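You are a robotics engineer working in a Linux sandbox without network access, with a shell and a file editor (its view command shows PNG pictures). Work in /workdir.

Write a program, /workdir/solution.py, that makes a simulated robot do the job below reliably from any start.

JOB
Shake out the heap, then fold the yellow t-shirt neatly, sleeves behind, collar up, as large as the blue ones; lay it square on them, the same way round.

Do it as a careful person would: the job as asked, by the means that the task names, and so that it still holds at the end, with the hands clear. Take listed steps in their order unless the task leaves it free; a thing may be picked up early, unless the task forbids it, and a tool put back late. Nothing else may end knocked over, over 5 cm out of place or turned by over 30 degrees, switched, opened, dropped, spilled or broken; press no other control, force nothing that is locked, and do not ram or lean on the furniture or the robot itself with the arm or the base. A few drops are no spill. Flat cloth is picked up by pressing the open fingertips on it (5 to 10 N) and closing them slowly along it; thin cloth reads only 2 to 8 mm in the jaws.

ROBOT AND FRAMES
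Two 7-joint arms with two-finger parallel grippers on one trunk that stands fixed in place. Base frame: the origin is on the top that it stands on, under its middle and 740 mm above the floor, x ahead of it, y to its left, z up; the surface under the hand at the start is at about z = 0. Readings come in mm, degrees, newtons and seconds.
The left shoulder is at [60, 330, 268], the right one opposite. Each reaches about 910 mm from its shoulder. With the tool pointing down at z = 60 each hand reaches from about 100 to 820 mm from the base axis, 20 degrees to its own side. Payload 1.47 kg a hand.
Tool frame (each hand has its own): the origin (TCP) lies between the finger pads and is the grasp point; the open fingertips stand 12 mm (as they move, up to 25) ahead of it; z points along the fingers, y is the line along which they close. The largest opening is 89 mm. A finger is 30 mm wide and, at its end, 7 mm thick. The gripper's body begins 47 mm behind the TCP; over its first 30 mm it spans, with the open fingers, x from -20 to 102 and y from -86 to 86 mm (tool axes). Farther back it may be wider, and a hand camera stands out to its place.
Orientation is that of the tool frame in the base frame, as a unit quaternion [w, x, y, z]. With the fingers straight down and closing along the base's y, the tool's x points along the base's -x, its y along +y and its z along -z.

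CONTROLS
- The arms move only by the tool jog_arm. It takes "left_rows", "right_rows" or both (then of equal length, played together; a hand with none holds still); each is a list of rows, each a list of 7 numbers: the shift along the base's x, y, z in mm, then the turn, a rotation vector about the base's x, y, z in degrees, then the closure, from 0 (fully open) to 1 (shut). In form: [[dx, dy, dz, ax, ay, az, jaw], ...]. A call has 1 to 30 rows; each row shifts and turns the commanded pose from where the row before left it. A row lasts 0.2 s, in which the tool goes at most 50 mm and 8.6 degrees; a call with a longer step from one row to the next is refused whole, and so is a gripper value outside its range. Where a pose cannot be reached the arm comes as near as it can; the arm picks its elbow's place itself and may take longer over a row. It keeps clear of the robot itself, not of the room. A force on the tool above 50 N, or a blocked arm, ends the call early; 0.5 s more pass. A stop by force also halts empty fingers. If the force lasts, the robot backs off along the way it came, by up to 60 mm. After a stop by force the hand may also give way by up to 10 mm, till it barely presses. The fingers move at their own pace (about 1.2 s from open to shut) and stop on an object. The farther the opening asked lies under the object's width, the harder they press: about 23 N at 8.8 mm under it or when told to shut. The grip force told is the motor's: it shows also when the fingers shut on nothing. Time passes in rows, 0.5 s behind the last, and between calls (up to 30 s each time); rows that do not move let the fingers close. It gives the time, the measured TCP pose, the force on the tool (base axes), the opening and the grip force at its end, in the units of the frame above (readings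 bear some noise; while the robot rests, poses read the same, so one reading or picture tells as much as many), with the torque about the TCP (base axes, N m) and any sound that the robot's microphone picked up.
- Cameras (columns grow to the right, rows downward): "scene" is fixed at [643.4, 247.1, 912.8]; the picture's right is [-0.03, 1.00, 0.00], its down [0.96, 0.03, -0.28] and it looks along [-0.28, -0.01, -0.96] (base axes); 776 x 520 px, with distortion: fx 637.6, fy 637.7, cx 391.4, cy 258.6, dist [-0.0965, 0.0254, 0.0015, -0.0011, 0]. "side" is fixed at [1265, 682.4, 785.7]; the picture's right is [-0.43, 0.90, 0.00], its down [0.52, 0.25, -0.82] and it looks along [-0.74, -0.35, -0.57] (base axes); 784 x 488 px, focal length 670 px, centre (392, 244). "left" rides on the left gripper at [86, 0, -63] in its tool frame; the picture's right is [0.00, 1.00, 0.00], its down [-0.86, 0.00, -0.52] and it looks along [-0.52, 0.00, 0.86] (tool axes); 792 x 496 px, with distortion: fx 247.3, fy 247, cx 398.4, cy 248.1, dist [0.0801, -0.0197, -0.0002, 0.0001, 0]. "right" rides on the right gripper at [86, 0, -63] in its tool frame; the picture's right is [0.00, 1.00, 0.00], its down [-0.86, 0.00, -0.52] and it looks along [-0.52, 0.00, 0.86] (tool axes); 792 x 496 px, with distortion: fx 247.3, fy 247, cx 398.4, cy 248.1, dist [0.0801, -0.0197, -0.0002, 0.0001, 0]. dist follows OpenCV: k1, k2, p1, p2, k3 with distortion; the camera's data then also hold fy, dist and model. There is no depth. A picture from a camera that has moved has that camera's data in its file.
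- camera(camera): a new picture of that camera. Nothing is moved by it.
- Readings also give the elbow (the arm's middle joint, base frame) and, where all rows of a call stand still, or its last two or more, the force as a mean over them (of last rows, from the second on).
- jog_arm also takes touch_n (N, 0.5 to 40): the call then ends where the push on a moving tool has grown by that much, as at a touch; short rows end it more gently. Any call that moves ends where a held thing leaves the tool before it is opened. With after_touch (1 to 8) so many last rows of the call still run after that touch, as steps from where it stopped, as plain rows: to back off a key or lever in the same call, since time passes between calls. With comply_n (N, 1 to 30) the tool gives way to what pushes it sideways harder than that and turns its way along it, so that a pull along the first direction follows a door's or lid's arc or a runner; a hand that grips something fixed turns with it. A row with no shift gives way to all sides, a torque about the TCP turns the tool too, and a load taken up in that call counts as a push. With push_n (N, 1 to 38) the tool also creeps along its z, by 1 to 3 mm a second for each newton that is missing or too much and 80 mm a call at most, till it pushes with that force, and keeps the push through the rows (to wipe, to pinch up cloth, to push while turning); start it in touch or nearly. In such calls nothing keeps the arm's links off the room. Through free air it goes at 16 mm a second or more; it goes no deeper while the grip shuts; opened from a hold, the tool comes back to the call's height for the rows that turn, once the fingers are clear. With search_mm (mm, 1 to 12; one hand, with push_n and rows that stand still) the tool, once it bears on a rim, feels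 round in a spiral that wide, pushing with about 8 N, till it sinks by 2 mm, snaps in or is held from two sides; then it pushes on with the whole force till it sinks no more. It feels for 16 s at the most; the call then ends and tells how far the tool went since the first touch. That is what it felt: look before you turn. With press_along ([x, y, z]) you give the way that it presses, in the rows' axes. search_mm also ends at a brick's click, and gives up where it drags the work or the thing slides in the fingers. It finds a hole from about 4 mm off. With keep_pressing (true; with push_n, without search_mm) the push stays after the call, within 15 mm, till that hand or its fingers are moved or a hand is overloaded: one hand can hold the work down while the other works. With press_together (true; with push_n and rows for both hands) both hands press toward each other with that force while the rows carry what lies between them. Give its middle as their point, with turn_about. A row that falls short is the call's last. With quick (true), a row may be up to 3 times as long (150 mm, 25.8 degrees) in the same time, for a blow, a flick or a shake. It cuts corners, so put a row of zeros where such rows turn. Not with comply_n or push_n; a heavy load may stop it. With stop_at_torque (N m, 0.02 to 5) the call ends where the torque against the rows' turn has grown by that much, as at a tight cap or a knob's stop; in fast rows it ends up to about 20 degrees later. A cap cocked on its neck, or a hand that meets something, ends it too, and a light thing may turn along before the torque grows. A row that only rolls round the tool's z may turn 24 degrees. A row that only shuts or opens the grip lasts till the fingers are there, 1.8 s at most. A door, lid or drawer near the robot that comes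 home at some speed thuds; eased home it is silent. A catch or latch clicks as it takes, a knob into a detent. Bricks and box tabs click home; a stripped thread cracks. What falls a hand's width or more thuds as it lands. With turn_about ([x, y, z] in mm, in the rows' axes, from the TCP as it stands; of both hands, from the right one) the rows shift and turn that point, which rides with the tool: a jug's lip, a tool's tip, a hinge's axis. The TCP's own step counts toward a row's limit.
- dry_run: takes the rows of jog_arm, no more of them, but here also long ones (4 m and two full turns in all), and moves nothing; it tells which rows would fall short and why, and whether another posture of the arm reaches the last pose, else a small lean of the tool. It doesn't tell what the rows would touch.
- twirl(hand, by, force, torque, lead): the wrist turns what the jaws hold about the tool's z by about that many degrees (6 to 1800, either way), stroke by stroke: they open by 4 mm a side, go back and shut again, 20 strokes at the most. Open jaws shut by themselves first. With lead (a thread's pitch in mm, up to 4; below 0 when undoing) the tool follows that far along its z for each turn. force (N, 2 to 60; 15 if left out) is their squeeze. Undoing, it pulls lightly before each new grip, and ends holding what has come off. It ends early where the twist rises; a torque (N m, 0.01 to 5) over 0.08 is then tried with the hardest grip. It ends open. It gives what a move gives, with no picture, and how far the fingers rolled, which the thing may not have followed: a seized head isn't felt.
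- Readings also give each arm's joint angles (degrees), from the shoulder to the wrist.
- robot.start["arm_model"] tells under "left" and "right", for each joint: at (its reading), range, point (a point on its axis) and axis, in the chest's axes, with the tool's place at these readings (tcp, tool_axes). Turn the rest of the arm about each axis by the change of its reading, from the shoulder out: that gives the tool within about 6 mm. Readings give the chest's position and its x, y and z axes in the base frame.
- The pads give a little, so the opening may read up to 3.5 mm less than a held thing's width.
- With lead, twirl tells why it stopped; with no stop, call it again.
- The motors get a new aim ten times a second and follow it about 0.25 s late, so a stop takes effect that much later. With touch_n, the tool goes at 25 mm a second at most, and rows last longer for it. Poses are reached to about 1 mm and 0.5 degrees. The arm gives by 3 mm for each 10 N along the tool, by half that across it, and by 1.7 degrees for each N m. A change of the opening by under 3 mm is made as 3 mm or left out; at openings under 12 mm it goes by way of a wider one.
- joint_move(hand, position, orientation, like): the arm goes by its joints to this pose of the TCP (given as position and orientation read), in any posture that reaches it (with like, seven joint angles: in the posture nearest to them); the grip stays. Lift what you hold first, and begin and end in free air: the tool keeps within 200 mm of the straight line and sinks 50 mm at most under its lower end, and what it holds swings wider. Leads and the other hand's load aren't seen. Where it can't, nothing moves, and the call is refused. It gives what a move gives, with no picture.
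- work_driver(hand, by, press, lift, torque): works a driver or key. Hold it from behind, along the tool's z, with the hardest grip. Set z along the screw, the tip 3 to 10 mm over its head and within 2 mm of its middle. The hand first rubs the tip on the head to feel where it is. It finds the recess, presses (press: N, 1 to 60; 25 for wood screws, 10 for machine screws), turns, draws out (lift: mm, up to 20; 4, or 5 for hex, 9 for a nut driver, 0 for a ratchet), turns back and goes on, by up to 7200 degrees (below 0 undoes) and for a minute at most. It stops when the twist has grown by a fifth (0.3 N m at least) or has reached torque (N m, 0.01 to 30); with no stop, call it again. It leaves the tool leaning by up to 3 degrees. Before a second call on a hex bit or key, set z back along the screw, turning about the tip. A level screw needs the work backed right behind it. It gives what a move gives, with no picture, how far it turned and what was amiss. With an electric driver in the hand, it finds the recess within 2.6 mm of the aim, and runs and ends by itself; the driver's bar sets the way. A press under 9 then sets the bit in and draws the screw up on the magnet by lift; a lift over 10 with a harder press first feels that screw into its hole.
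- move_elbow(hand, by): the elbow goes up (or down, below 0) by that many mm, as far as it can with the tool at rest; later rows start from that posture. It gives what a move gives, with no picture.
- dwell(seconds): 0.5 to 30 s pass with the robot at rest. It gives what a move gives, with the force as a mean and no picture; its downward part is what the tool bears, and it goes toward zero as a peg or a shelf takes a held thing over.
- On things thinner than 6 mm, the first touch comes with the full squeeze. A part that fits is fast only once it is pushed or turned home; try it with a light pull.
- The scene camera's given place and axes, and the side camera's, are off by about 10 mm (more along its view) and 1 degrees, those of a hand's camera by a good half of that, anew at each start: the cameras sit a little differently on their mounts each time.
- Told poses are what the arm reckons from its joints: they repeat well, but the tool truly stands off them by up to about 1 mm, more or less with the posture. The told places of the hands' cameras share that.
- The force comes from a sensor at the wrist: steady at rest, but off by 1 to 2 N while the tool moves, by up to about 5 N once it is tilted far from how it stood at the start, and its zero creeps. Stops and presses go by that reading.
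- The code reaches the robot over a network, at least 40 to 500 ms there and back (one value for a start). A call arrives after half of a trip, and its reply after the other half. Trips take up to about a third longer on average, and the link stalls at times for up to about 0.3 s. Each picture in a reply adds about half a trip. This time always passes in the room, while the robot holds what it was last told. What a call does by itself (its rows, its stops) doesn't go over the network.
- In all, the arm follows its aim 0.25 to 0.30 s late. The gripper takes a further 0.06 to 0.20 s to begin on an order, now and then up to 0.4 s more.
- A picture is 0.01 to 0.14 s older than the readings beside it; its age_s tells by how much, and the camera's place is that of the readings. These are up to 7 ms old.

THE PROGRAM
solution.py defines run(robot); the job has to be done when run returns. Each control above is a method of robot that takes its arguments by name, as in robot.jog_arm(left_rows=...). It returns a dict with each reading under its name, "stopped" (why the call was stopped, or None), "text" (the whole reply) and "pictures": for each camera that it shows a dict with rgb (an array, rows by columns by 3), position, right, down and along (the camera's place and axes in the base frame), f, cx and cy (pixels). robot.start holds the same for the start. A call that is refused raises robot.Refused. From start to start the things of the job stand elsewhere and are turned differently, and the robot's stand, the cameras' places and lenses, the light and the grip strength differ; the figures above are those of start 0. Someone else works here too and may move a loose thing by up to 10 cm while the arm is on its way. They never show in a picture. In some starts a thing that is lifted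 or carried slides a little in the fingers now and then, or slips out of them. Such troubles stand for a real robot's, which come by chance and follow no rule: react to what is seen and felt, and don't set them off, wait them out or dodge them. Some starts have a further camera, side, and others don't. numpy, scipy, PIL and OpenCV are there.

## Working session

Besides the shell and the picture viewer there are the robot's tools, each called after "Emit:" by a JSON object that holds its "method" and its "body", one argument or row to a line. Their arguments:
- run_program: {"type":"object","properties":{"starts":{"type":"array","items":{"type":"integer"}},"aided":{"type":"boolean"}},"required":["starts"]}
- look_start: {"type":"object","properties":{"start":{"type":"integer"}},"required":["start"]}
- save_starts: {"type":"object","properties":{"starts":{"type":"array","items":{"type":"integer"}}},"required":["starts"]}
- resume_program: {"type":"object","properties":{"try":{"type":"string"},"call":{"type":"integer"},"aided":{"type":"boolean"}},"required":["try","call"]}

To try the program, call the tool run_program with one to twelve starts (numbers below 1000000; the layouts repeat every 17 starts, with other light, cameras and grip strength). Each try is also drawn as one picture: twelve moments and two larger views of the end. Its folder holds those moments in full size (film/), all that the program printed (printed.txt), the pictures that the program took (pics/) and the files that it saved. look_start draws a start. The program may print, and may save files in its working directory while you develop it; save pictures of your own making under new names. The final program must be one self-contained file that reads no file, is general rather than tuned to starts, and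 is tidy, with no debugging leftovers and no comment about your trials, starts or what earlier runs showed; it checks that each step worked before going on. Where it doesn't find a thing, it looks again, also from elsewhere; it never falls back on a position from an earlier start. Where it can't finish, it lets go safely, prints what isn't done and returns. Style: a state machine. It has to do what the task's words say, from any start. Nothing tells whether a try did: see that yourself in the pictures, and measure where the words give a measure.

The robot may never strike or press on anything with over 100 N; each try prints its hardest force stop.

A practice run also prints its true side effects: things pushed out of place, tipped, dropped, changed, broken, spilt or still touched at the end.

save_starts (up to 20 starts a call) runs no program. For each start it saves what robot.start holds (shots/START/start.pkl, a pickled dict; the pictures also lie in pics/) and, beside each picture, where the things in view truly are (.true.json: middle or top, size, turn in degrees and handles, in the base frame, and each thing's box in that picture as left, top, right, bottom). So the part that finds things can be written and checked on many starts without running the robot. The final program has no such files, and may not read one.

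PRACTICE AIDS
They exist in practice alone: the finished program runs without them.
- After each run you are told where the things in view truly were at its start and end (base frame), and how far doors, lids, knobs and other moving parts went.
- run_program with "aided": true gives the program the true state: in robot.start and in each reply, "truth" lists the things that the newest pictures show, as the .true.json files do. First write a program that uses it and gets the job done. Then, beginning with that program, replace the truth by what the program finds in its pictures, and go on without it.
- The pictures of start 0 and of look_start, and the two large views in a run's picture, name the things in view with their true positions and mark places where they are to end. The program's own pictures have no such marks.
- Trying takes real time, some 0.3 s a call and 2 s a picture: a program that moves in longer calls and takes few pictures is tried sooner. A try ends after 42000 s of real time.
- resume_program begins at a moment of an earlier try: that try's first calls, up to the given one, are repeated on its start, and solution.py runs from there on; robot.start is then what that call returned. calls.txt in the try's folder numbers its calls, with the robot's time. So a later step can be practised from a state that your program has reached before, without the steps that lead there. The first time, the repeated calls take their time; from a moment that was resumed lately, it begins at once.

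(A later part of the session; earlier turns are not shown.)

```bash
cd /workdir; cat src/e_moves.py
```

```text
# ---------------------------------------------------------------- moving the hands

PINCH_FORCE, TAUT = 5.0, 3.0
GIVE = 12.0                 # the hands come this much nearer again once the cloth is taut
HANDLING = 12.0             # the cost of having to take the shirt once more
DEPTH = 11.0                # how far inside an edge the middle of the jaws is set
HOVER = 105.0
STEEPEST = 54.0             # the most that the tool may lean in a pinch


class Reach:
    """A coarse table of how hard it is for a hand to be at a place, with its best lean."""
    LEVELS = np.array([5, 140, 280, 420, 560, 700])
    LINE = np.arange(-960, 961, 40.0)

    def __init__(self, planner, hand):
        arm = planner.arms[hand]
        self.base = arm.base
        cells = np.stack(np.meshgrid(self.LINE, self.LINE, self.LEVELS, indexing="ij"), -1)
        near = (norm(cells[..., :2]) < 960) & (planner.room.on_table(cells + arm.base) > -330)
        away = cells[near]
        costs = np.full(len(away), 40.0)
        for extra, swivel in ((0, 0), (25, 0), (-25, 0), (0, 0.6), (0, -0.6), (0, 1.1), (0, -1.1)):
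            hard = (costs > 2) & (norm(away) < (850 if swivel else 1200))
            low, around = away[hard, 2] < 100, bearing(away[hard])
            lean = np.minimum(easy_lean(away[hard]) + extra, np.where(low, STEEPEST, 90))
            q, miss = arm.postures(away[hard] + arm.base, tool_down(around, lean, around), swivel)
            strain = planner.strain(hand, q, miss, planner.columns[other(hand)])
            costs[hard] = np.minimum(costs[hard], strain + (lean / np.where(low, 25, 70)) ** 2 + 2 * swivel ** 2)
        self.costs = np.full(near.shape, 40.0)
        self.costs[near] = np.minimum(costs + (np.maximum(240 - norm(away[:, :2]), 0) / 55) ** 2, 40)

    def cost(self, points):
        x, y, z = np.moveaxis(points - self.base, -1, 0)
        index = [(x - self.LINE[0]) / 40, (y - self.LINE[0]) / 40, np.interp(z, self.LEVELS, range(len(self.LEVELS)))]
        return ndi.map_coordinates(self.costs, np.reshape(index, (3, -1)), order=1, mode="nearest").reshape(x.shape)

    def path_cost(self, paths):
        """The worst cost along paths (..., stages, 3); the arm cannot sweep through the pole."""
        away = paths - self.base
        beside, beyond = away @ np.cross(UP, -self.base) > 0, away @ unit(-self.base) > norm(self.base) - 40
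        swept = (beside[..., 1:] != beside[..., :-1]) & (beyond[..., 1:] | beyond[..., :-1])
        return self.cost(paths).max(-1) + 40 * swept.any(-1)

    def bones(self, points):
        """Roughly where the arm is, from the upper arm to the gripper, with its hand at these points."""
        away, shoulder = points - self.base, self.base + 268 * UP
        lean = np.radians(easy_lean(away))[..., None]
        back = np.cos(lean) * UP - np.sin(lean) * unit(away * [1, 1, 0])
        wrist = points + 272 * back
        span = wrist - shoulder
        rise = np.sqrt(np.maximum(345 ** 2 - norm(span) ** 2 / 4, 0))[..., None]
        elbow = shoulder + 0.46 * span + rise * unit(UP - unit(span) * unit(span)[..., 2:])
        return np.stack([(shoulder + elbow) / 2, elbow, (2 * elbow + wrist) / 3, (elbow + 2 * wrist) / 3, wrist,
                         points + 170 * back, points + 70 * back], -2)


class Grip:
    """A grasp of an edge with all its layers: one finger stands on the cloth and stays there,
    the other is set down beside the cloth and sweeps the edge against the first."""

    def __init__(self, edge, outward, depth=DEPTH, play=15.0):
        self.outward, self.opening, self.play = unit(at_height(outward, 0)), 2 * depth + 12, play
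        self.middle = edge - depth * self.outward
        self.held = self.middle - 0.4 * self.opening * self.outward

    def yaws(self, base):
        """The tool's yaws that close the jaws across the edge, the easier first. A tool that has to lean
        far must close across its lean instead, so that both fingers touch."""
        radial = bearing(self.held - base)
        turn = wrap(2 * (bearing(self.outward) + 90 - radial)) / 2
        allowed = np.interp(easy_lean(self.middle - base), [3, 15, 35], [90, 45, 12])
        if allowed < 90:
            return [radial + np.clip(turn, -allowed, allowed)]
        return [radial + turn, radial + turn - np.copysign(180, turn)]

    def keys(self, yaw, base):
        pitch = min(22 + easy_lean(self.middle - base), STEEPEST)
        lean = -6 * (self.outward @ heading(yaw + 90)) * heading(yaw + 90)
        return [Key(self.middle + UP * HOVER, yaw, (12, pitch + 10, self.play + 10), lean),
                Key(self.middle, yaw, (0, pitch, self.play), lean)]


def lean_apart(keys):
    """Where two hands come close, point their fingers toward each other so that the wrists have room."""
    for rank, pair in enumerate(zip(*keys.values()) if len(keys) == 2 else ()):
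        for key, partner in (pair, pair[::-1]):
            toward = (partner.position - key.position) * [1, 1, 0]
            lean = np.clip((230 - norm(toward)) / 5, 0, 18) * unit(toward)
            key.lean = key.lean + ((lean @ heading(key.yaw)) * heading(key.yaw) if rank == 1 else lean)
    return keys


Lookout = collections.namedtuple("Lookout", "cost hand posture eye seen")


class Handler:
    """Moves the hands about, looks with them, pinches cloth and lets it go."""

    def __init__(self, body, room):
        self.body, self.room = body, room
        self.planner, self.edges = Planner(body.arms, room), TableEdges(room)
        self.rng = self.planner.rng
        self.reach = {hand: Reach(self.planner, hand) for hand in HANDS}
        self.bases = {hand: arm.base for hand, arm in body.arms.items()}
        self.tried = []         # the grips that the hands have set out for since the last pinch

    def free(self, points, over_edge=0.0, over_pile=0.0):
        """How far the points lie from the walls and the robot's feet, and from the table's edges and the pile,
        which they may overlap by so much."""
        gaps = [norm(points[..., :2] - post[:2]) - post[2] - 12 for post in self.planner.posts[:3]]
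        return np.minimum.reduce(gaps + [self.room.from_walls(points), self.room.on_table(points) + over_edge,
                                         self.room.pile.outside(points) + over_pile])

    def footing(self, points):
        """How far the points lie from where the fingers find nothing level to press on."""
        return np.minimum(self.free(points, 0, 500), np.abs(self.room.pile.outside(points)))

    def pair_cost(self, left, right):
        """How hard it is for the two hands to go along these paths (..., stages, 3) without the arms meeting."""
        cost = np.array(self.reach["left"].path_cost(left) + self.reach["right"].path_cost(right))
        near = cost < 40
        left, right = self.reach["left"].bones(left[near]), self.reach["right"].bones(right[near])
        cost[near] += (np.maximum(175 - sphere_gaps(left, 0, right, 0).min((1, 2)), 0) / 20) ** 2
        return cost

    # ---- going about with empty hands

    def steps(self, goals):
        """Joint moves that bring the hands to these postures in turn; where they block each other, one steps aside."""
        body, planner = self.body, self.planner

        def orders():
            yield list(goals.items())
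            yield list(goals.items())[::-1]
            for hand in HANDS * 3:
                busy = np.linspace(body.posture(other(hand)), goals[other(hand)], 9)
                refuge = self.aside(hand, busy, False)
                if refuge is not None:
                    yield [(hand, refuge), (other(hand), goals[other(hand)]), (hand, goals[hand])]
            for hand, last in zip(HANDS * 4, np.repeat(HANDS * 2, 2)):
                yield [*((arm, planner.tucked(arm)) for arm in (hand, other(hand))),
                       *((arm, goals[arm]) for arm in (other(last), last))]

        for order in orders():
            stands = {hand: body.posture(hand) for hand in HANDS}
            steps = []
            for hand, goal in order:
                if np.abs(goal - stands[hand]).max() < 0.02:
                    continue
                others = body.arms[other(hand)].spheres(stands[other(hand)][None])[0]
                clear = planner.clearance(hand, goal[None], others)[0] > 4
                route = planner.route(hand, stands[hand], goal, others, HOVER) if clear else None
                if route is None:
                    break
                steps += [(hand, posture) for posture in route]
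                stands[hand] = goal
            else:
                return steps
        raise Trouble("there is no free way for the arms")

    def travel(self, goals):
        """Bring empty hands to these postures, planning anew where an arm comes out otherwise than asked."""
        goals = {**{hand: self.body.posture(hand) for hand in HANDS}, **goals}
        for _ in range(4):
            for hand, posture in self.steps(goals):
                self.body.swing(hand, posture)
                arrived = posture is goals[hand] or np.array_equal(posture, goals[hand])
                if arrived:
                    goals[hand] = self.body.posture(hand)
                if np.abs(self.body.posture(hand) - posture).max() > 0.2:
                    break
            else:
                return
        raise Trouble("the arms do not take the postures asked")

    def resting(self, hand, count):
        """Postures in which an empty hand may wait, its present one first, and their misses."""
        arm, rng = self.body.arms[hand], self.rng
        around = rng.uniform(-150, 150, count)
        places = arm.base + heading(around) * rng.uniform(220, 500, (count, 1)) + UP * rng.uniform(180, 310, (count, 1))
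        q, miss = arm.postures(places, tool_down(around + rng.uniform(-60, 60, count)), rng.normal(0, 0.3, count))
        miss += 99 * ~arm.plain(q)
        q[0], miss[0] = self.body.posture(hand), 0
        return q, miss

    def aside(self, hand, postures, carrying=True):
        """A posture for an idle hand, clear of the other arm in these postures and of what hangs from it; or None."""
        arm, now = self.body.arms[hand], self.body.posture(hand)
        q, miss = self.resting(hand, 250)
        busy = self.body.arms[other(hand)].spheres(postures)[:, 4:]
        cloth = np.array([at_height(p, z) for p in busy[:, -1] for z in np.arange(0, p[2], 130)])
        centres = arm.spheres(q)[:, 4:]
        gap = sphere_gaps(centres, RADII[4:], busy.reshape(-1, 3), np.tile(RADII[4:], len(busy))).min(1)
        brush = sphere_gaps(centres, RADII[4:], cloth, 0).min(1) if carrying else np.inf
        strain = self.planner.strain(hand, q, miss)
        cost = strain + (np.maximum(70 - gap, 0) / 20) ** 2 + (np.maximum(150 - brush, 0) / 50) ** 2 + self.effort(now, q)
        cost[0] -= 1
        best = cost.argmin()
        return q[best] if gap[best] > 20 and strain[best] < 10 else None

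    @staticmethod
    def effort(start, goals):
        """How far the postures are from the start; swinging the whole arm round counts most, above all past the pole."""
        past_pole = (goals[..., 0] + 0.7 * goals[..., 2] > 1.85) != (start[0] + 0.7 * start[2] > 1.85)
        return 0.5 * np.abs(goals - start).max(-1) + 0.8 * (goals[..., 0] - start[0]) ** 2 + 4 * past_pole

    def lookout(self, hand, points, weights, others, watcher=None, plumb=False):
        """A posture in which the hand's camera sees the most of the points, from as steeply above as can be.
        It is not to hide them from a watcher."""
        arm, count = self.body.arms[hand], 260
        middle = np.average(points, 0, weights + 1e-6)
        size = np.clip(norm(points - middle).max(), 170, 330)
        aside = self.rng.normal(size=(count, 3)) * [130, 130, 0] + (arm.base - middle) * self.rng.uniform(0, 0.7, (count, 1)) ** 2
        eyes = middle + aside * self.rng.uniform(1 - plumb, 1, (count, 1)) ** 3
        eyes[:, 2] = size * self.rng.uniform(1.15, 1.9, count).clip(260 / size, 600 / size) + 60 * plumb
        level = tool_down(bearing(eyes - arm.base) + self.rng.uniform(-130, 130, count))
        aim = unit(middle + self.rng.normal(size=(count, 3)) * [40, 40, 0] - eyes)
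        pivot = np.cross(level @ unit([-0.33, 0, 0.94]), aim)
        frames = spin(unit(pivot) * np.arcsin(norm(pivot))[:, None]) @ level
        places = eyes - frames @ CAMERA_PLACE
        q, miss = arm.postures(places, frames, self.rng.normal(0, 0.3, count))
        miss += 99 * ~arm.plain(q)
        if watcher:
            # The second arm may as well stay where it is, or step aside, if it cannot see more.
            q[:40], miss[:40] = self.resting(hand, 40)
            places[:40], frames[:40] = arm.pose(q[:40])
            eyes = places + frames @ CAMERA_PLACE
        centres = arm.spheres(q)
        local = (points - eyes[:, None]) @ frames @ CAMERA_AXES.T
        seen = (np.abs(local[..., 0]) < 1.35 * local[..., 2]) & (np.abs(local[..., 1]) < 0.9 * local[..., 2])
        seen &= unhidden(eyes, points, own_blinds(centres, places, frames))
        seen &= unhidden(eyes, points, np.r_[POLE_SPHERES, with_radii(others, RADII + 12)])
        steep = np.abs(unit(eyes[:, None] - points)[..., 2])
        strain = self.planner.strain(hand, q, miss, others)
        cost = (strain + 100 * (strain > 5) + 0.5 * self.effort(self.body.posture(hand), q) + 30 * (places[:, 2] < 175)
                + 12 * (1 - seen * steep ** 1.5) @ weights + plumb * (norm((eyes - middle)[:, :2]) / 12 + 40 * (~seen).mean(1)))
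        if watcher:
            cost += 40 * (~unhidden(np.tile(watcher.eye, (count, 1)), points, with_radii(centres, RADII + 20))).mean(1)
        best = cost.argmin()
        return Lookout(cost[best], hand, q[best], eyes[best], seen[best])

    def vantage(self, points, plumb=False):
        """The better lookout of the two hands."""
        weights = np.full(len(points), 1 / len(points))
        return min(self.lookout(hand, points, weights, self.planner.columns[other(hand)], plumb=plumb) for hand in HANDS)

    def view(self, camera):
        """A new picture, with the spheres that may hide things in it."""
        view = self.body.look(camera)
        view.blinds = np.concatenate([POLE_SPHERES] + [
            own_blinds(self.body.spheres(hand), *self.body.pose(hand)) if hand == camera
            else with_radii(self.body.spheres(hand), RADII + 14) for hand in HANDS])
        if camera in HANDS:
            self.edges.add(view)
        return view

    def survey(self, points, vantage=None):
        """Views of the points from both hands and from the scene camera, the best first.
        Where one hand's vantage is given, the other hand only keeps out of its way."""
        points = points[self.rng.permutation(len(points))[:90]]
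        for _ in range(5):
            first = vantage or self.vantage(points)
            weights = np.zeros(len(points)) if vantage else (6 - 5 * first.seen) / (6 - 5 * first.seen).sum()
            others = self.body.arms[first.hand].spheres(first.posture[None])[0]
            second = self.lookout(other(first.hand), points, weights, others, first)
            if second.cost < 100:
                self.travel({second.hand: second.posture, first.hand: first.posture})
                return [self.view(camera) for camera in (first.hand, second.hand, "scene")]
        raise Trouble("the hands find no place to look from")

    # ---- pinching and carrying

    def hands_for(self, grips):
        """Ways to give one grip or two to the hands: the easier first, with its cost."""
        places = np.array([[grip.middle] for grip in grips])
        if len(grips) == 1:
            ways = [(self.reach[hand].path_cost(places[0]), {hand: grips[0]}) for hand in HANDS]
        else:
            ways = zip(self.pair_cost(places, places[::-1]), (dict(zip(HANDS, grips)), dict(zip(HANDS, grips[::-1]))))
        return sorted((way for way in ways if way[0] < 38 and self.failures(way[1]) < 3), key=by_cost)

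    def failures(self, grips):
        return sum(all(hand in grips and norm(grips[hand].middle - grip.middle) < 30 for hand, grip in tried.items())
                   for tried in self.tried)

    def plan(self, grips, design):
        """The best course that begins with these grips, or None.
        The design gives the keys after the pinch from a hand's name and its yaw there."""
        drafts = []
        for yaws in itertools.product(*(grip.yaws(self.bases[hand]) for hand, grip in grips.items())):
            keys = {hand: grips[hand].keys(yaw, self.bases[hand]) + design(hand, yaw) for hand, yaw in zip(grips, yaws)}
            drafts.append(Course(self.planner, lean_apart(keys)).draft())
        drafts.sort(key=lambda course: course.cost)
        for done, course in enumerate(drafts[:3], 1):
            if course.polish().strain < 3 * done:
                break
        for course in sorted(drafts, key=lambda course: course.cost):
            if course.strain < 10 and course.prove():
                course.grips = grips
                self.planner.known[len(course.play)].append(course.settled)
                return course
        return None

    def approach(self, course):
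        """Bring the hands to the course's first key, and an idle one out of the way."""
        self.tried.append(course.grips)
        goals = {hand: postures[0] for hand, postures in course.postures.items()}
        if len(goals) == 1:
            hand, = goals
            goals = {other(hand): self.aside(other(hand), course.postures[hand]), **goals}
            if goals[other(hand)] is None:
                raise Trouble("there is no place for the idle arm")
        self.travel(goals)
        self.check_course(course, 0)
        if Rows(self.body, course.hands).along(course, range(1, course.count), 1e5).shortfall() > 12:
            raise Trouble("the robot foresees that its arms would fall short")

    def go_on(self, course, key):
        return course.go_on(key, {hand: self.body.posture(hand) for hand in course.hands})

    def check_course(self, course, key):
        if not self.go_on(course, key):
            raise Trouble("the arms cannot go on from the postures they took")

    def pinch(self, course):
        """Come down to the course's second key, press lightly and shut the jaws."""
        grips, self.tried = course.grips, []
        down, openings = course.poses(1), {hand: grip.opening for hand, grip in grips.items()}
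        near = {hand: (place + (sag(frame, openings[hand]) - sag(frame, 8.0)) * UP, frame)
                for hand, (place, frame) in down.items()}
        above = {hand: (place + 25 * UP, frame) for hand, (place, frame) in near.items()}
        Rows(self.body, grips).to(above, 150, openings, 3).to(near, 125).play()
        inward = {hand: frame[:, 1] * (frame[:, 1] @ (grips[hand].held - grips[hand].middle)) * [1, 1, 0]
                  for hand, (_, frame) in down.items()}
        Rows(self.body, grips).rest(3).by(inward, opening=0.0).play(push_n=PINCH_FORCE, press_along=[0, 0, -1])

    def holding(self, least=1.0):
        """The hands that have at least so much cloth between shut jaws."""
        return [hand for hand in HANDS if self.body.opening[hand] < 1 and self.body.width(hand) > least]

    def carry(self, course, stages, speeds, homeward=False):
        """Go through stages of the course. If the cloth slips from one hand, the other lays it down all the same:
        at the course's end or, if homeward, where it was taken. Arms that get stuck take it back too."""
        held = self.holding()
        try:
            Rows(self.body, course.hands).along(course, stages, speeds).play()
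            if self.holding() != held:
                raise Slip("the cloth is no longer in the jaws")
        except Trouble as trouble:
            if self.holding():
                homeward = homeward or not isinstance(trouble, Slip)
                now = min(np.arange(1, max(stages) + 0.1, 0.25), key=lambda stage: sum(
                    norm(place - self.body.pose(hand)[0]) for hand, (place, _) in course.poses(stage).items()))
                rest = [now, *(range(int(now), 1, -1) if homeward else range(int(now) + 1, course.count - 2))]
                Rows(self.body, course.hands).along(course, rest, 300).play()
                self.let_go(course, *((0.8, 0) if homeward else ()))
            raise

    def stretch(self, course, key):
        """Move the hands apart to a key's span, or till the cloth is taut, and narrow the rest of the course by as much.
        If the arms cannot go on so close together, one of them lets go."""
        wanted, rows = course.poses(key), Rows(self.body, HANDS)
        line = wanted["left"][0] - wanted["right"][0]
        ends = {hand: wanted[hand][0] + unit(line) * side * GIVE / 2 for hand, side in zip(HANDS, (1, -1))}
        rows.by({hand: ends[hand] - self.body.pose(hand)[0] for hand in HANDS}, 50).play(touch_n=TAUT)
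        short = norm(line) + GIVE - norm(self.body.pose("left")[0] - self.body.pose("right")[0])
        planned, settled = course.places, course.settled
        course.widen(-short)
        if not self.go_on(course, key):
            Rows(self.body, [min(HANDS, key=self.body.width)]).by(0 * UP, opening=40.0).play()
            course.places, course.settled = planned, settled
            Rows(self.body, HANDS).along(course, [key], 200).play()
            self.check_course(course, key)

    def let_go(self, course, *stages):
        """Open a little, stroke the pinched cloth flat on the way to the last key but one, and leave by the last."""
        stroke, leave = (course.poses(stage) for stage in stages or (course.count - 2, course.count - 1))
        gap = max(self.body.width(hand) for hand in course.hands) + 20
        rise = {hand: (sag(frame, gap + 6) - sag(frame, 0) + 0.5) * UP for hand, (_, frame) in stroke.items()}
        (Rows(self.body, course.hands).by(rise, opening=gap, least=2)
         .to({hand: (place + rise[hand], frame) for hand, (place, frame) in stroke.items()}, 120)
         .to(leave, 250, WIDEST).play())

    def let_go_anywhere(self):
        """After a trouble: lower what hangs from the hands, open them and rise clear of the table."""
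        body = self.body
        busy = [hand for hand in HANDS if body.opening[hand] < WIDEST - 5 or body.pose(hand)[0][2] < HOVER - 15]
        if not busy:
            return
        heights = {hand: body.pose(hand)[0][2] for hand in busy}
        down = {hand: self.vertical(hand, min(HOVER - heights[hand], 0) * bool(self.holding())) + UP for hand in busy}
        Rows(body, busy).by(down).by(2 * UP, opening={hand: max(body.opening[hand], 40) for hand in busy}, least=3).play()
        up = {hand: self.vertical(hand, max(HOVER + 20 - body.pose(hand)[0][2], 0)) + UP for hand in busy}
        Rows(body, busy).by(up, 150).by(2 * UP, opening=WIDEST, least=2).play()

    def vertical(self, hand, wanted):
        """As much of a shift straight up or down as the arm has room for."""
        arm, others, q = self.body.arms[hand], self.body.spheres(other(hand)), self.body.posture(hand)[None]
        (place, frame), reached = arm.pose(q), 0.0
        allowed = max(self.planner.strain(hand, q, np.zeros(1), others)[0] + 2, 12)
        for shift in np.linspace(0, wanted, 9)[1:]:
            q, miss = arm.follow(q, place + shift * UP, frame, 3)
            if self.planner.strain(hand, q, miss, others)[0] > allowed:
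                break
            reached = shift
        return reached * UP
```

```bash
cd /workdir; cat src/d_sight.py; cat src/a_geom.py
```

```text
# ---------------------------------------------------------------- seeing

FINGER_SPHERES = np.array([(0, side * y, z - TIP, r) for side in (-1, 1)
                           for y, z, r in ((49, 3, 15), (50, -14, 17), (54, -32, 21), (72, -48, 24))]
                          + [(0, 0, -110, 44)], float)
POLE_SPHERES = np.array([(*(np.array(a) + t * np.subtract(b, a)), radius + 8) for a, b, radius in POLE
                         for t in np.linspace(0, 1, int(norm(np.subtract(b, a)) / radius) + 2)])


def tints(rgb, blur=0.8):
    """Warmth (yellow against blue), redness (red against green) and brightness of each pixel."""
    smooth = cv2.GaussianBlur(rgb.astype(np.float32), (0, 0), blur) + 3
    red, green, blue = np.moveaxis(np.log(smooth), -1, 0)
    return (red + green) / 2 - blue, red - green, smooth.mean(2)


def yellowness(rgb):
    """Above 0 on the yellow shirt."""
    warmth, redness, brightness = tints(rgb)
    least = 0.54 - 0.14 * np.clip((35 - brightness) / 20, 0, 1)
    return np.minimum(warmth - least, np.minimum(redness + 0.05, 0.3 + 0.2 * warmth - redness) * 3)


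def blueness(rgb):
    """Above 0 on the blue shirts."""
    warmth, redness, _ = tints(rgb, 1.2)
    return np.minimum(-0.09 - warmth, -0.1 - redness)


def grey_warmth(warmth, redness, brightness):
    """The warmth of grey things in a picture: the colder of its two peaks, grey and wood."""
    usable = (brightness > 45) & (brightness < 235) & (redness > -0.2)
    counts, edges = np.histogram(warmth[usable], bins=120, range=(-0.4, 0.8))
    counts, levels = np.sqrt(ndi.gaussian_filter1d(counts.astype(float), 2.5)), (edges[1:] + edges[:-1]) / 2
    wood = ndi.maximum_filter1d(np.r_[counts[27:], np.zeros(27)], 11)
    score = (counts + 0.05 * counts.max()) * (wood + 0.25 * counts.max()) * np.exp(-((levels - 0.04) / 0.3) ** 2)
    return levels[score.argmax()]


def find_room(views, bases):
    """Fit the table's outline to the wood in the views; the walls are where no veined floor shows beyond it."""
    step = 6
    line = np.arange(-1410, 1411, step)
    cells = np.stack([*np.meshgrid(line, line, indexing="ij"), np.zeros((len(line),) * 2)], -1)
    wood, plain, veins = np.zeros((3,) + cells.shape[:2], np.float32)
    for view in views:
        warmth, redness, brightness = tints(view.rgb, 1.2)
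        warmth = warmth - grey_warmth(warmth, redness, brightness)
        telling = (brightness > 35) & (warmth > -0.2) & (warmth < 0.8) & (redness > -0.25)
        votes = np.where(telling, np.where(warmth > 0.135, 1, -1), 0).astype(np.float32)
        shade = np.log(view.rgb.mean(2, dtype=np.float32) + 5)
        grain = np.abs(cv2.GaussianBlur(shade, (0, 0), 1.5) - cv2.GaussianBlur(shade, (0, 0), 4))
        grain = cv2.medianBlur(np.clip(grain * 3000, 0, 255).astype(np.uint8), 31).astype(np.float32)
        pixels = view.project(cells)
        votes = cv2.remap(votes, pixels, None, cv2.INTER_NEAREST) * (norm(cells - view.position) < 3 * view.position[2])
        wood += votes > 0
        plain += votes < 0
        veins += (votes < 0) * cv2.remap(grain, pixels, None, cv2.INTER_NEAREST)
    score = np.where(wood > 0, 1, np.where(plain > 0, -0.6, 0)).astype(np.float32)
    fits = []
    for angle in np.arange(180.0):
        turned = cv2.warpAffine(score, cv2.getRotationMatrix2D((len(line) // 2,) * 2, -angle, 1), score.shape)
        inside = cv2.boxFilter(turned, -1, (int(TABLE_DEPTH / step), int(TABLE_LENGTH / step)),
                               normalize=False, borderType=cv2.BORDER_CONSTANT)
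        for base in bases:
            inside[np.abs(line - base @ heading(angle)) > TABLE_LENGTH / 2 - 30] = -1e8
            inside[:, np.abs(line - base @ heading(angle + 90)) > TABLE_DEPTH / 2 - 30] = -1e8
        i, j = np.unravel_index(inside.argmax(), inside.shape)
        fits.append((inside[i, j], angle, line[i], line[j]))
    _, angle, middle_u, middle_v = max(fits)
    u, v = cells @ heading(angle) - middle_u, cells @ heading(angle + 90) - middle_v
    known = (plain > 0) & (wood == 0)

    def floor_share(beyond, beside):
        strip = known & (beyond > 30) & (beyond < 300) & beside
        return (veins[strip] > 25 * plain[strip]).sum() / (50 + strip.sum())

    side = np.sign(sum(s * (floor_share(s * u - TABLE_LENGTH / 2, np.abs(v) < 300)
                            - floor_share(s * v - TABLE_DEPTH / 2, np.abs(u) < TABLE_LENGTH / 2)) for s in (1, -1))) or 1
    return Room(angle - 180 * (side < 0), side * middle_u + TABLE_LENGTH / 2, side * middle_v + TABLE_DEPTH / 2)


class TableEdges:
    """Keeps the room's place true to the table's edges, as the hands' cameras come to see them from near."""

    def __init__(self, room):
        self.room, self.first = room, np.array([room.table.angle, room.end, room.wall])
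        corners = room.table.corners()
        self.places = np.linspace(corners, np.roll(corners, -1, 0), 25)[2:-2].reshape(-1, 3)
        self.outward = np.tile(heading(room.table.angle + np.array([180, 270, 0, 90])), (21, 1))
        self.found, self.errors = self.places.copy(), np.full(len(self.places), 1e4)

    def add(self, view):
        """Find where the wood ends, across each edge, and fit the room to the surest of all that has been found.
        A view is the less sure the more it slants, and from beyond an edge it also shows the table's flank."""
        probes = self.places[:, None] + np.arange(-50, 51, 2.0)[:, None] * self.outward[:, None]
        pixels, rays = view.project(probes), self.places - view.position
        warmth = cv2.remap(tints(view.rgb)[0], pixels, None, cv2.INTER_LINEAR)
        errors = 2 + (0.01 * norm(rays) ** 2 + 100 * np.maximum(-(rays * self.outward).sum(1), 0)) / view.position[2]
        better = (view.holds(pixels).all(1) & unhidden(view.position, probes[:, ::10], view.blinds).all(1) & (errors < self.errors)
                  & (np.ptp(warmth, axis=1) < 0.5) & (warmth[:, :8].mean(1) > warmth[:, -8:].mean(1) + 0.1))
        self.found[better] = probes[better, ndi.gaussian_filter1d(warmth[better], 2, axis=1, order=1).argmin(1)]
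        self.errors[better] = errors[better]

        def misses(pose):
            return np.r_[Room(*pose).on_table(self.found) / self.errors, (pose - self.first) * [1.2, 0.1, 0.1]]

        self.room.place(*least_squares(misses, self.first, loss="soft_l1").x)


def unhidden(eye, points, spheres):
    """Whether each point can be seen from the eye past the spheres (x, y, z, radius). Eyes may be many."""
    rays = points - eye[..., None, :]
    length = norm(rays)[..., None]
    centres = spheres[..., :3] - eye[..., None, :]
    along = rays @ np.swapaxes(centres, -1, -2) / length
    nearest = np.clip(along, 0, length)
    squares = (centres ** 2).sum(-1)[..., None, :] - 2 * along * nearest + nearest ** 2
    return (squares > spheres[..., None, :, 3] ** 2).all(-1)


def with_radii(centres, radii):
    return np.concatenate([centres, np.broadcast_to(radii[:, None], centres.shape[:-1] + (1,))], -1)


def own_blinds(centres, position, frame):
    """The spheres of an arm that can stand before its own hand camera."""
    fingers = position[..., None, :] + FINGER_SPHERES[:, :3] @ np.swapaxes(frame, -1, -2)
    return np.concatenate([with_radii(centres[..., :WRIST, :], RADII[:WRIST] + 10),
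                           with_radii(fingers, FINGER_SPHERES[:, 3])], -2)


class Grid:
    """Level cells; columns run along the base's x, rows along its y."""

    def __init__(self, origin, step):
        self.origin, self.step = origin, step

    def index(self, points):
        return (np.asarray(points)[..., :2] - self.origin[:2]) / self.step

    def place(self, indices):
        indices = np.asarray(indices, float)
        return np.concatenate([self.origin[:2] + indices * self.step, 0 * indices[..., :1]], -1)

    def at(self, values, points):
        column, row = np.moveaxis(self.index(points), -1, 0)
        found = ndi.map_coordinates(values, [np.ravel(row), np.ravel(column)], order=1, mode="nearest")
        return found.reshape(row.shape)


class Chart(Grid):
    """A square as seen from above, put together from views, the most trusted first.
    What it shows is taken to lie at a height over the table or, if draped, over the table and the pile."""

    def __init__(self, centre, half, views, room, height, draped=True, step=2.0):
        super().__init__(at_height(centre, height) - [half, half, 0], step)
        line = np.arange(int(2 * half / step) // 5 * 5) * step
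        self.cells = self.origin + np.stack([*np.meshgrid(line, line), np.zeros((len(line),) * 2)], -1)
        self.cells[..., 2] += draped * room.ground(self.cells)
        self.near_table = room.on_table(self.cells) > -70
        self.source = np.full(self.cells.shape[:2], -1)
        self.layers = []
        coarse = self.cells[2::5, 2::5]
        for index, view in enumerate(views):
            pixels = view.project(self.cells)
            clear = unhidden(view.position, coarse.reshape(-1, 3), view.blinds).reshape(coarse.shape[:2])
            if view.position[2] > SHELF_HEIGHT:
                for level in (SHELF_HEIGHT, min(SHELF_HEIGHT + 200, view.position[2])):
                    crossing = coarse + (view.position - coarse) * level / view.position[2]
                    clear &= crossing @ room.axes[1] < room.wall - SHELF_DEPTH - 15
            seen = np.kron(clear, np.ones((5, 5), bool))
            seen &= view.holds(pixels)
            self.source[seen & (self.source < 0)] = index
            self.layers.append((view, pixels))

    def merged(self, measure, unknown=-1):
        """A measure of the pictures, laid out on the chart."""
        layers = [cv2.remap(measure(view.rgb), pixels, None, cv2.INTER_LINEAR) for view, pixels in self.layers]
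        merged = np.full_like(layers[0], unknown)
        for index, values in enumerate(layers):
            merged[self.source == index] = values[self.source == index]
        return merged

    def outline(self, colour, least=4000.0):
        """The outline of the largest patch of a colour, or None."""
        mask = largest_patch((self.merged(colour) > 0) & self.near_table)
        return Outline(self, mask) if mask.sum() * self.step ** 2 > least else None

    def hidden(self, points):
        """Whether no view shows these points."""
        return self.at(np.pad(self.source[1:-1, 1:-1] < 0, 1, constant_values=True).astype(float), points) > 0


def largest_patch(mask):
    labels, count = ndi.label(ndi.binary_opening(mask, iterations=1))
    if not count:
        return np.zeros_like(mask)
    return ndi.binary_fill_holes(labels == np.bincount(labels.ravel())[1:].argmax() + 1)


class Outline:
    """The outline of a patch on a grid: its rim in steps of about 8 mm, with the way inward at each."""

    def __init__(self, grid, mask):
        self.grid, self.mask = grid, mask
        self.area = mask.sum() * grid.step ** 2
        inner, outer = (cv2.distanceTransform(m.astype(np.uint8), cv2.DIST_L2, 5) for m in (mask, ~mask))
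        self.depth = (inner - outer - mask + 0.5) * grid.step
        stride = int(8 / grid.step)
        self.points = grid.place(np.argwhere(mask[::stride, ::stride])[:, ::-1] * stride)
        self.centre = self.points.mean(0)
        contour = max(cv2.findContours(mask.astype(np.uint8), cv2.RETR_EXTERNAL, cv2.CHAIN_APPROX_NONE)[0], key=len)
        line = ndi.gaussian_filter1d(grid.place(contour[::-1, 0]), 3.5 / grid.step, axis=0, mode="wrap")
        line = np.r_[line, line[:1]]
        along = np.r_[0, np.cumsum(norm(np.diff(line, axis=0)))]
        steps = np.linspace(0, along[-1], max(int(along[-1] / 8), 8), endpoint=False)
        self.rim = np.stack([np.interp(steps, along, column) for column in line.T], 1)
        self.inward = np.cross(UP, unit(ndi.gaussian_filter1d(self.rim, 2.2, axis=0, order=1, mode="wrap")))

    def inside(self, points):
        """How far inside the outline the points lie."""
        return self.grid.at(self.depth, points)

    def extent(self, start, direction):
        """How far the patch reaches from a point in a direction."""
        steps = np.arange(0, 400.0)
        return np.max(steps[self.inside(start + steps[:, None] * direction) > 0], initial=0)

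    def tip(self, near, outward):
        """The corner that points outward, near a point."""
        apart = norm(self.rim - at_height(near, 0))
        rim = self.rim[apart < max(60, apart.min() + 30)]
        out = rim @ outward
        middle = np.average(rim, 0, np.maximum(out - out.max() + 14, 0))
        return middle + outward * (out.max() - middle @ outward)

    def box(self, eye=None, height=0.0):
        """The rectangle along the patch's four edges. An eye beyond an edge also sees the flank under it."""
        angle = cv2.minAreaRect(self.rim[:, :2].astype(np.float32))[2]
        for _ in range(3):
            frame, edges, slopes = Frame(self.centre, angle), [], []
            for outward in heading(angle + np.array([-90.0, 0, 90, 180])):
                out, along = (self.rim - frame.origin) @ outward, (self.rim - frame.origin) @ np.cross(UP, outward)
                on_edge = (out > 0) & (np.abs(along - (along.max() + along.min()) / 2) < 0.36 * np.ptp(along))
                edges.append(np.percentile(out[on_edge], 60))
                slopes.append(np.polyfit(along[on_edge], out[on_edge], 1)[0])
                if eye is not None:
                    edges[-1] -= max((eye - frame.origin) @ outward - edges[-1], 0) * height / eye[2]
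            angle -= np.degrees(np.median(slopes))
        right, top, left, bottom = edges
        return Box(frame.at([(right - left) / 2, (top - bottom) / 2]), frame.angle, [right + left, top + bottom], height)

    def features(self):
        """The shape as seen from each point of the rim, in that point's own axes."""
        count = len(self.rim)
        axes = np.stack([self.inward, np.cross(self.inward, UP)], 1)
        steps = np.array([2, 4, 7, 12, 20, 34])
        steps = np.r_[steps, -steps]
        neighbours = self.rim[(np.arange(count)[:, None] + steps) % count] - self.rim[:, None]
        neighbours = neighbours @ np.swapaxes(axes, 1, 2) / (4.0 * np.abs(steps)[:, None])
        radii = np.repeat([45.0, 95, 170, 270, 390], 9)
        fan = heading(np.outer([34, 30, 26, 20, 15], np.arange(-4, 5)).ravel())[:, :2] * radii[:, None]
        around = np.tanh(self.inside(self.rim[:, None] + fan @ axes) / (0.3 * radii))
        middle = (axes @ (self.centre - self.rim)[..., None])[..., 0] / 120
        whole = np.tile([self.area / 4e4 - 2.7, count / 50 - 3.5], (count, 1))
        return np.c_[neighbours.reshape(count, -1), around, middle, whole].astype(np.float32)


def drawn(corners):
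    """The outline of a polygon."""
    grid = Grid(corners.min(0) - 40, 2.0)
    mask = np.zeros(grid.index(corners.max(0) + 40).astype(int)[::-1], np.uint8)
    return Outline(grid, cv2.fillPoly(mask, [grid.index(corners).round().astype(np.int32)], 1) > 0)


# The right half of the flat shirt's outline, from the middle of the hem.
HEM, ARMPIT, CUFF, SLEEVE_TIP = (170, 0), (170, 265), (206, 260), (262, 340)
SHOULDER_TIP, NECK_SIDE, NAPE = (149, 427), (54, 473), (0, 462)
LENGTH = NECK_SIDE[1]


def pattern(folds=None):
    """Points round the flat shirt. Folds tell for each side (1, -1) that is folded in how far out the fold lies."""
    pieces = []
    for side in (1, -1):
        corners = [HEM, ARMPIT, CUFF, SLEEVE_TIP, SHOULDER_TIP]
        if folds and side in folds:
            corners = [(folds[side], 0), (folds[side], np.interp(folds[side], *zip(NECK_SIDE, SHOULDER_TIP)))]
        corners = np.array([(0, 0), *corners, NECK_SIDE, NAPE])[::side] * [side, 1]
        pieces += [np.linspace(a, b, int(norm(b - a) / 15) + 1, endpoint=False) for a, b in zip(corners, corners[1:])]
    return np.concatenate(pieces)


def fit_pattern(outline, points, guesses):
    """The frame near one of the guesses in which the points lie best on the outline."""
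    def depths(pose):
        return np.r_[outline.inside(Frame([pose[0], pose[1], 0], pose[2] / 3).at(points)), 0.3 * (pose - first)]

    fits = []
    for guess in guesses:
        pose = first = np.r_[guess.origin[:2], 3 * guess.angle]
        for scale in (40, 7):
            fit = least_squares(depths, pose, loss="cauchy", f_scale=scale, max_nfev=25,
                                jac=lambda p: np.stack([depths(p + d) - depths(p - d) for d in np.eye(3)], 1) / 2)
            pose = fit.x
        fits.append((fit.cost, pose))
    pose = min(fits, key=by_cost)[1]
    return Frame([pose[0], pose[1], 0], pose[2] / 3)


def find_collar(views, frame, neck, height, play=24):
    """Look for the dark band of the front neckline under a point of the frame. Gives its contrast and its shift."""
    arc = np.radians(np.arange(-60, 61, 6.0))
    normal = np.stack([np.sin(arc), -np.cos(arc)], 1)
    shifts = np.stack(np.meshgrid(*[np.arange(-play, play + 1, 2.0)] * 2), -1).reshape(-1, 2)
    best = (0.0, np.zeros(2))
    for view in views:
        probes = frame.at(neck + 70 * normal[::4]) + height * UP
        pixels = view.project(probes)
        if not (unhidden(view.position, probes, view.blinds).all() and view.holds(pixels).all()):
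            continue
        shade = np.log(cv2.GaussianBlur(view.rgb.mean(2, dtype=np.float32), (0, 0), 1.1) + 5)
        for radius in (50, 58, 66):
            rings = [np.add(neck, [0, radius - 64]) + shifts[:, None] + (radius + d) * normal for d in (-11, 0, 11)]
            inner, band, outer = (cv2.remap(shade, view.project(frame.at(ring) + height * UP), None, cv2.INTER_LINEAR)
                                  for ring in rings)
            contrast = np.clip(np.minimum(inner, outer) - band, -0.1, 0.12).mean(1)
            best = max(best, (contrast.max(), shifts[contrast.argmax()]), key=lambda found: found[0])
    return best
import base64
import collections
import contextlib
import functools
import itertools
import re
from enum import Enum

import cv2
import numpy as np
from scipy import ndimage as ndi
from scipy.optimize import least_squares
from scipy.spatial.transform import Rotation

HANDS = ("left", "right")
UP = np.array([0.0, 0.0, 1.0])
CORNERS = np.array([(-1, -1), (1, -1), (1, 1), (-1, 1)])


class Trouble(Exception):
    """A step did not work; the state machine looks again and goes on from what it sees."""


class Slip(Trouble):
    """The cloth has left a hand."""


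class NoWay(Trouble):
    """The arms cannot do a step where the shirt lies."""


class Unfinished(Exception):
    """The job cannot be finished."""


# ---------------------------------------------------------------- geometry

def other(hand):
    return "left" if hand == "right" else "right"


def by_cost(option):
    return option[0]


def norm(v):
    return np.linalg.norm(v, axis=-1)


def unit(v):
    v = np.asarray(v, float)
    return v / np.maximum(norm(v), 1e-9)[..., None]


def heading(degrees):
    """The level unit vector at this angle from the base's x."""
    a = np.radians(degrees)
    return np.stack([np.cos(a), np.sin(a), 0 * a], -1)


def bearing(v):
    return np.degrees(np.arctan2(v[..., 1], v[..., 0]))


def wrap(degrees):
    return (degrees + 180) % 360 - 180


def at_height(p, z):
    return np.array([p[0], p[1], z], float)


def spin(rotvec):
    """Rotation matrices of rotation vectors (radians)."""
    rotvec = np.asarray(rotvec, float)
    return Rotation.from_rotvec(rotvec.reshape(-1, 3)).as_matrix().reshape(rotvec.shape + (3,))


def turn_between(a, b):
    """The rotation vectors that take frames a to frames b."""
    m = b @ np.swapaxes(a, -1, -2)
    return Rotation.from_matrix(m.reshape(-1, 3, 3)).as_rotvec().reshape(m.shape[:-1])


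def tool_down(yaw, lean=0.0, toward=0.0):
    """Fingers down with the tool's x at this yaw, then leant so that they point toward a bearing."""
    x = heading(yaw)
    frame = np.stack([x, np.cross(-UP, x), 0 * x - UP], -1)
    return spin(np.radians(lean)[..., None] * np.cross(-UP, heading(toward))) @ frame


def segment_distance(p, a, b):
    a, b = np.asarray(a, float), np.asarray(b, float)
    t = np.clip((p - a) @ (b - a) / max((b - a) @ (b - a), 1e-9), 0, 1)
    return norm(p - a - t[..., None] * (b - a))


class Frame:
    """Level axes of a shirt: up points to its collar, side to the right of that. May stand for many at once."""

    def __init__(self, origin, angle):
        self.origin, self.angle = np.asarray(origin, float) * [1, 1, 0], angle
        self.up, self.side = heading(angle), heading(angle - 90)

    def __getitem__(self, index):
        return Frame(self.origin[index], self.angle[index])

    def at(self, local):
        """The places of points given as (side, up)."""
        local = np.asarray(local, float)
        origin = self.origin if local.ndim == 1 else self.origin[..., None, :]
        return origin + local @ np.stack([self.side, self.up], -2)

    def local(self, points):
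        offset = points - self.origin
        return np.stack([(offset * self.side).sum(-1), (offset * self.up).sum(-1)], -1)


class Box(Frame):
    """A folded shirt or a pile of them, with its origin in the middle; the size is width and length."""

    def __init__(self, origin, angle, size, height=0.0):
        super().__init__(origin, angle)
        self.size, self.height = np.array(size, float), height

    def __getitem__(self, index):
        return Box(self.origin[index], self.angle[index], self.size, self.height)

    def facing(self, angle):
        """The same rectangle, with that one of its four edges up which is nearest to the angle."""
        quarters = round(wrap(angle - self.angle) / 90)
        return Box(self.origin, self.angle + 90 * quarters, np.roll(self.size, quarters), self.height)

    def toward(self, goal, share):
        """Where it is after a share of the arc to the goal, turning evenly about one point."""
        turn, chord = wrap(goal.angle - self.angle), goal.origin - self.origin
        length = norm(chord) * share * np.sinc(share * turn / 360) / np.sinc(turn / 360)
        shift = length[..., None] * heading(bearing(chord) + (share - 1) * turn / 2)
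        return Box(self.origin + shift, self.angle + share * turn, self.size)

    def outside(self, points):
        beyond = np.abs(self.local(points)) - self.size / 2
        return norm(np.maximum(beyond, 0)) + np.minimum(beyond.max(-1), 0)

    def corners(self, margin=0.0):
        return self.at(CORNERS * (self.size / 2 + margin))


class View:
    """A picture with its camera's data."""

    def __init__(self, picture):
        self.rgb = picture["rgb"]
        self.position = np.array(picture["position"], float)
        self.axes = np.array([picture["right"], picture["down"], picture["along"]], float)
        self.lens = np.array([[picture["f"], 0, picture["cx"]],
                              [0, picture.get("fy", picture["f"]), picture["cy"]], [0, 0, 1.0]])
        self.dist = np.array(picture.get("dist", np.zeros(5)), float)

    def pixels(self, local):
        """Pixels of points given in the camera's axes; far outside the picture where not in view."""
        z = np.maximum(local[..., 2], 1e-3)
        x, y = local[..., 0] / z, local[..., 1] / z
        r2 = np.minimum(x * x + y * y, 100)
        (fx, _, cx), (_, fy, cy) = self.lens[:2]
        k1, k2, p1, p2, k3 = self.dist
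        gain = 1 + r2 * (k1 + r2 * (k2 + r2 * k3))
        u = fx * (x * gain + 2 * p1 * x * y + p2 * (r2 + 2 * x * x)) + cx
        v = fy * (y * gain + p1 * (r2 + 2 * y * y) + 2 * p2 * x * y) + cy
        ahead = (local[..., 2] > 1) & (r2 < 1.1 * (cx * cx + cy * cy) / fx ** 2 + 0.1)
        return np.where(ahead[..., None], np.stack([u, v], -1), -999).astype(np.float32)

    def project(self, points):
        return self.pixels((points - self.position) @ self.axes.T)

    def holds(self, pixels):
        return ((pixels > 2) & (pixels < np.array(self.rgb.shape[1::-1]) - 3)).all(-1)
```

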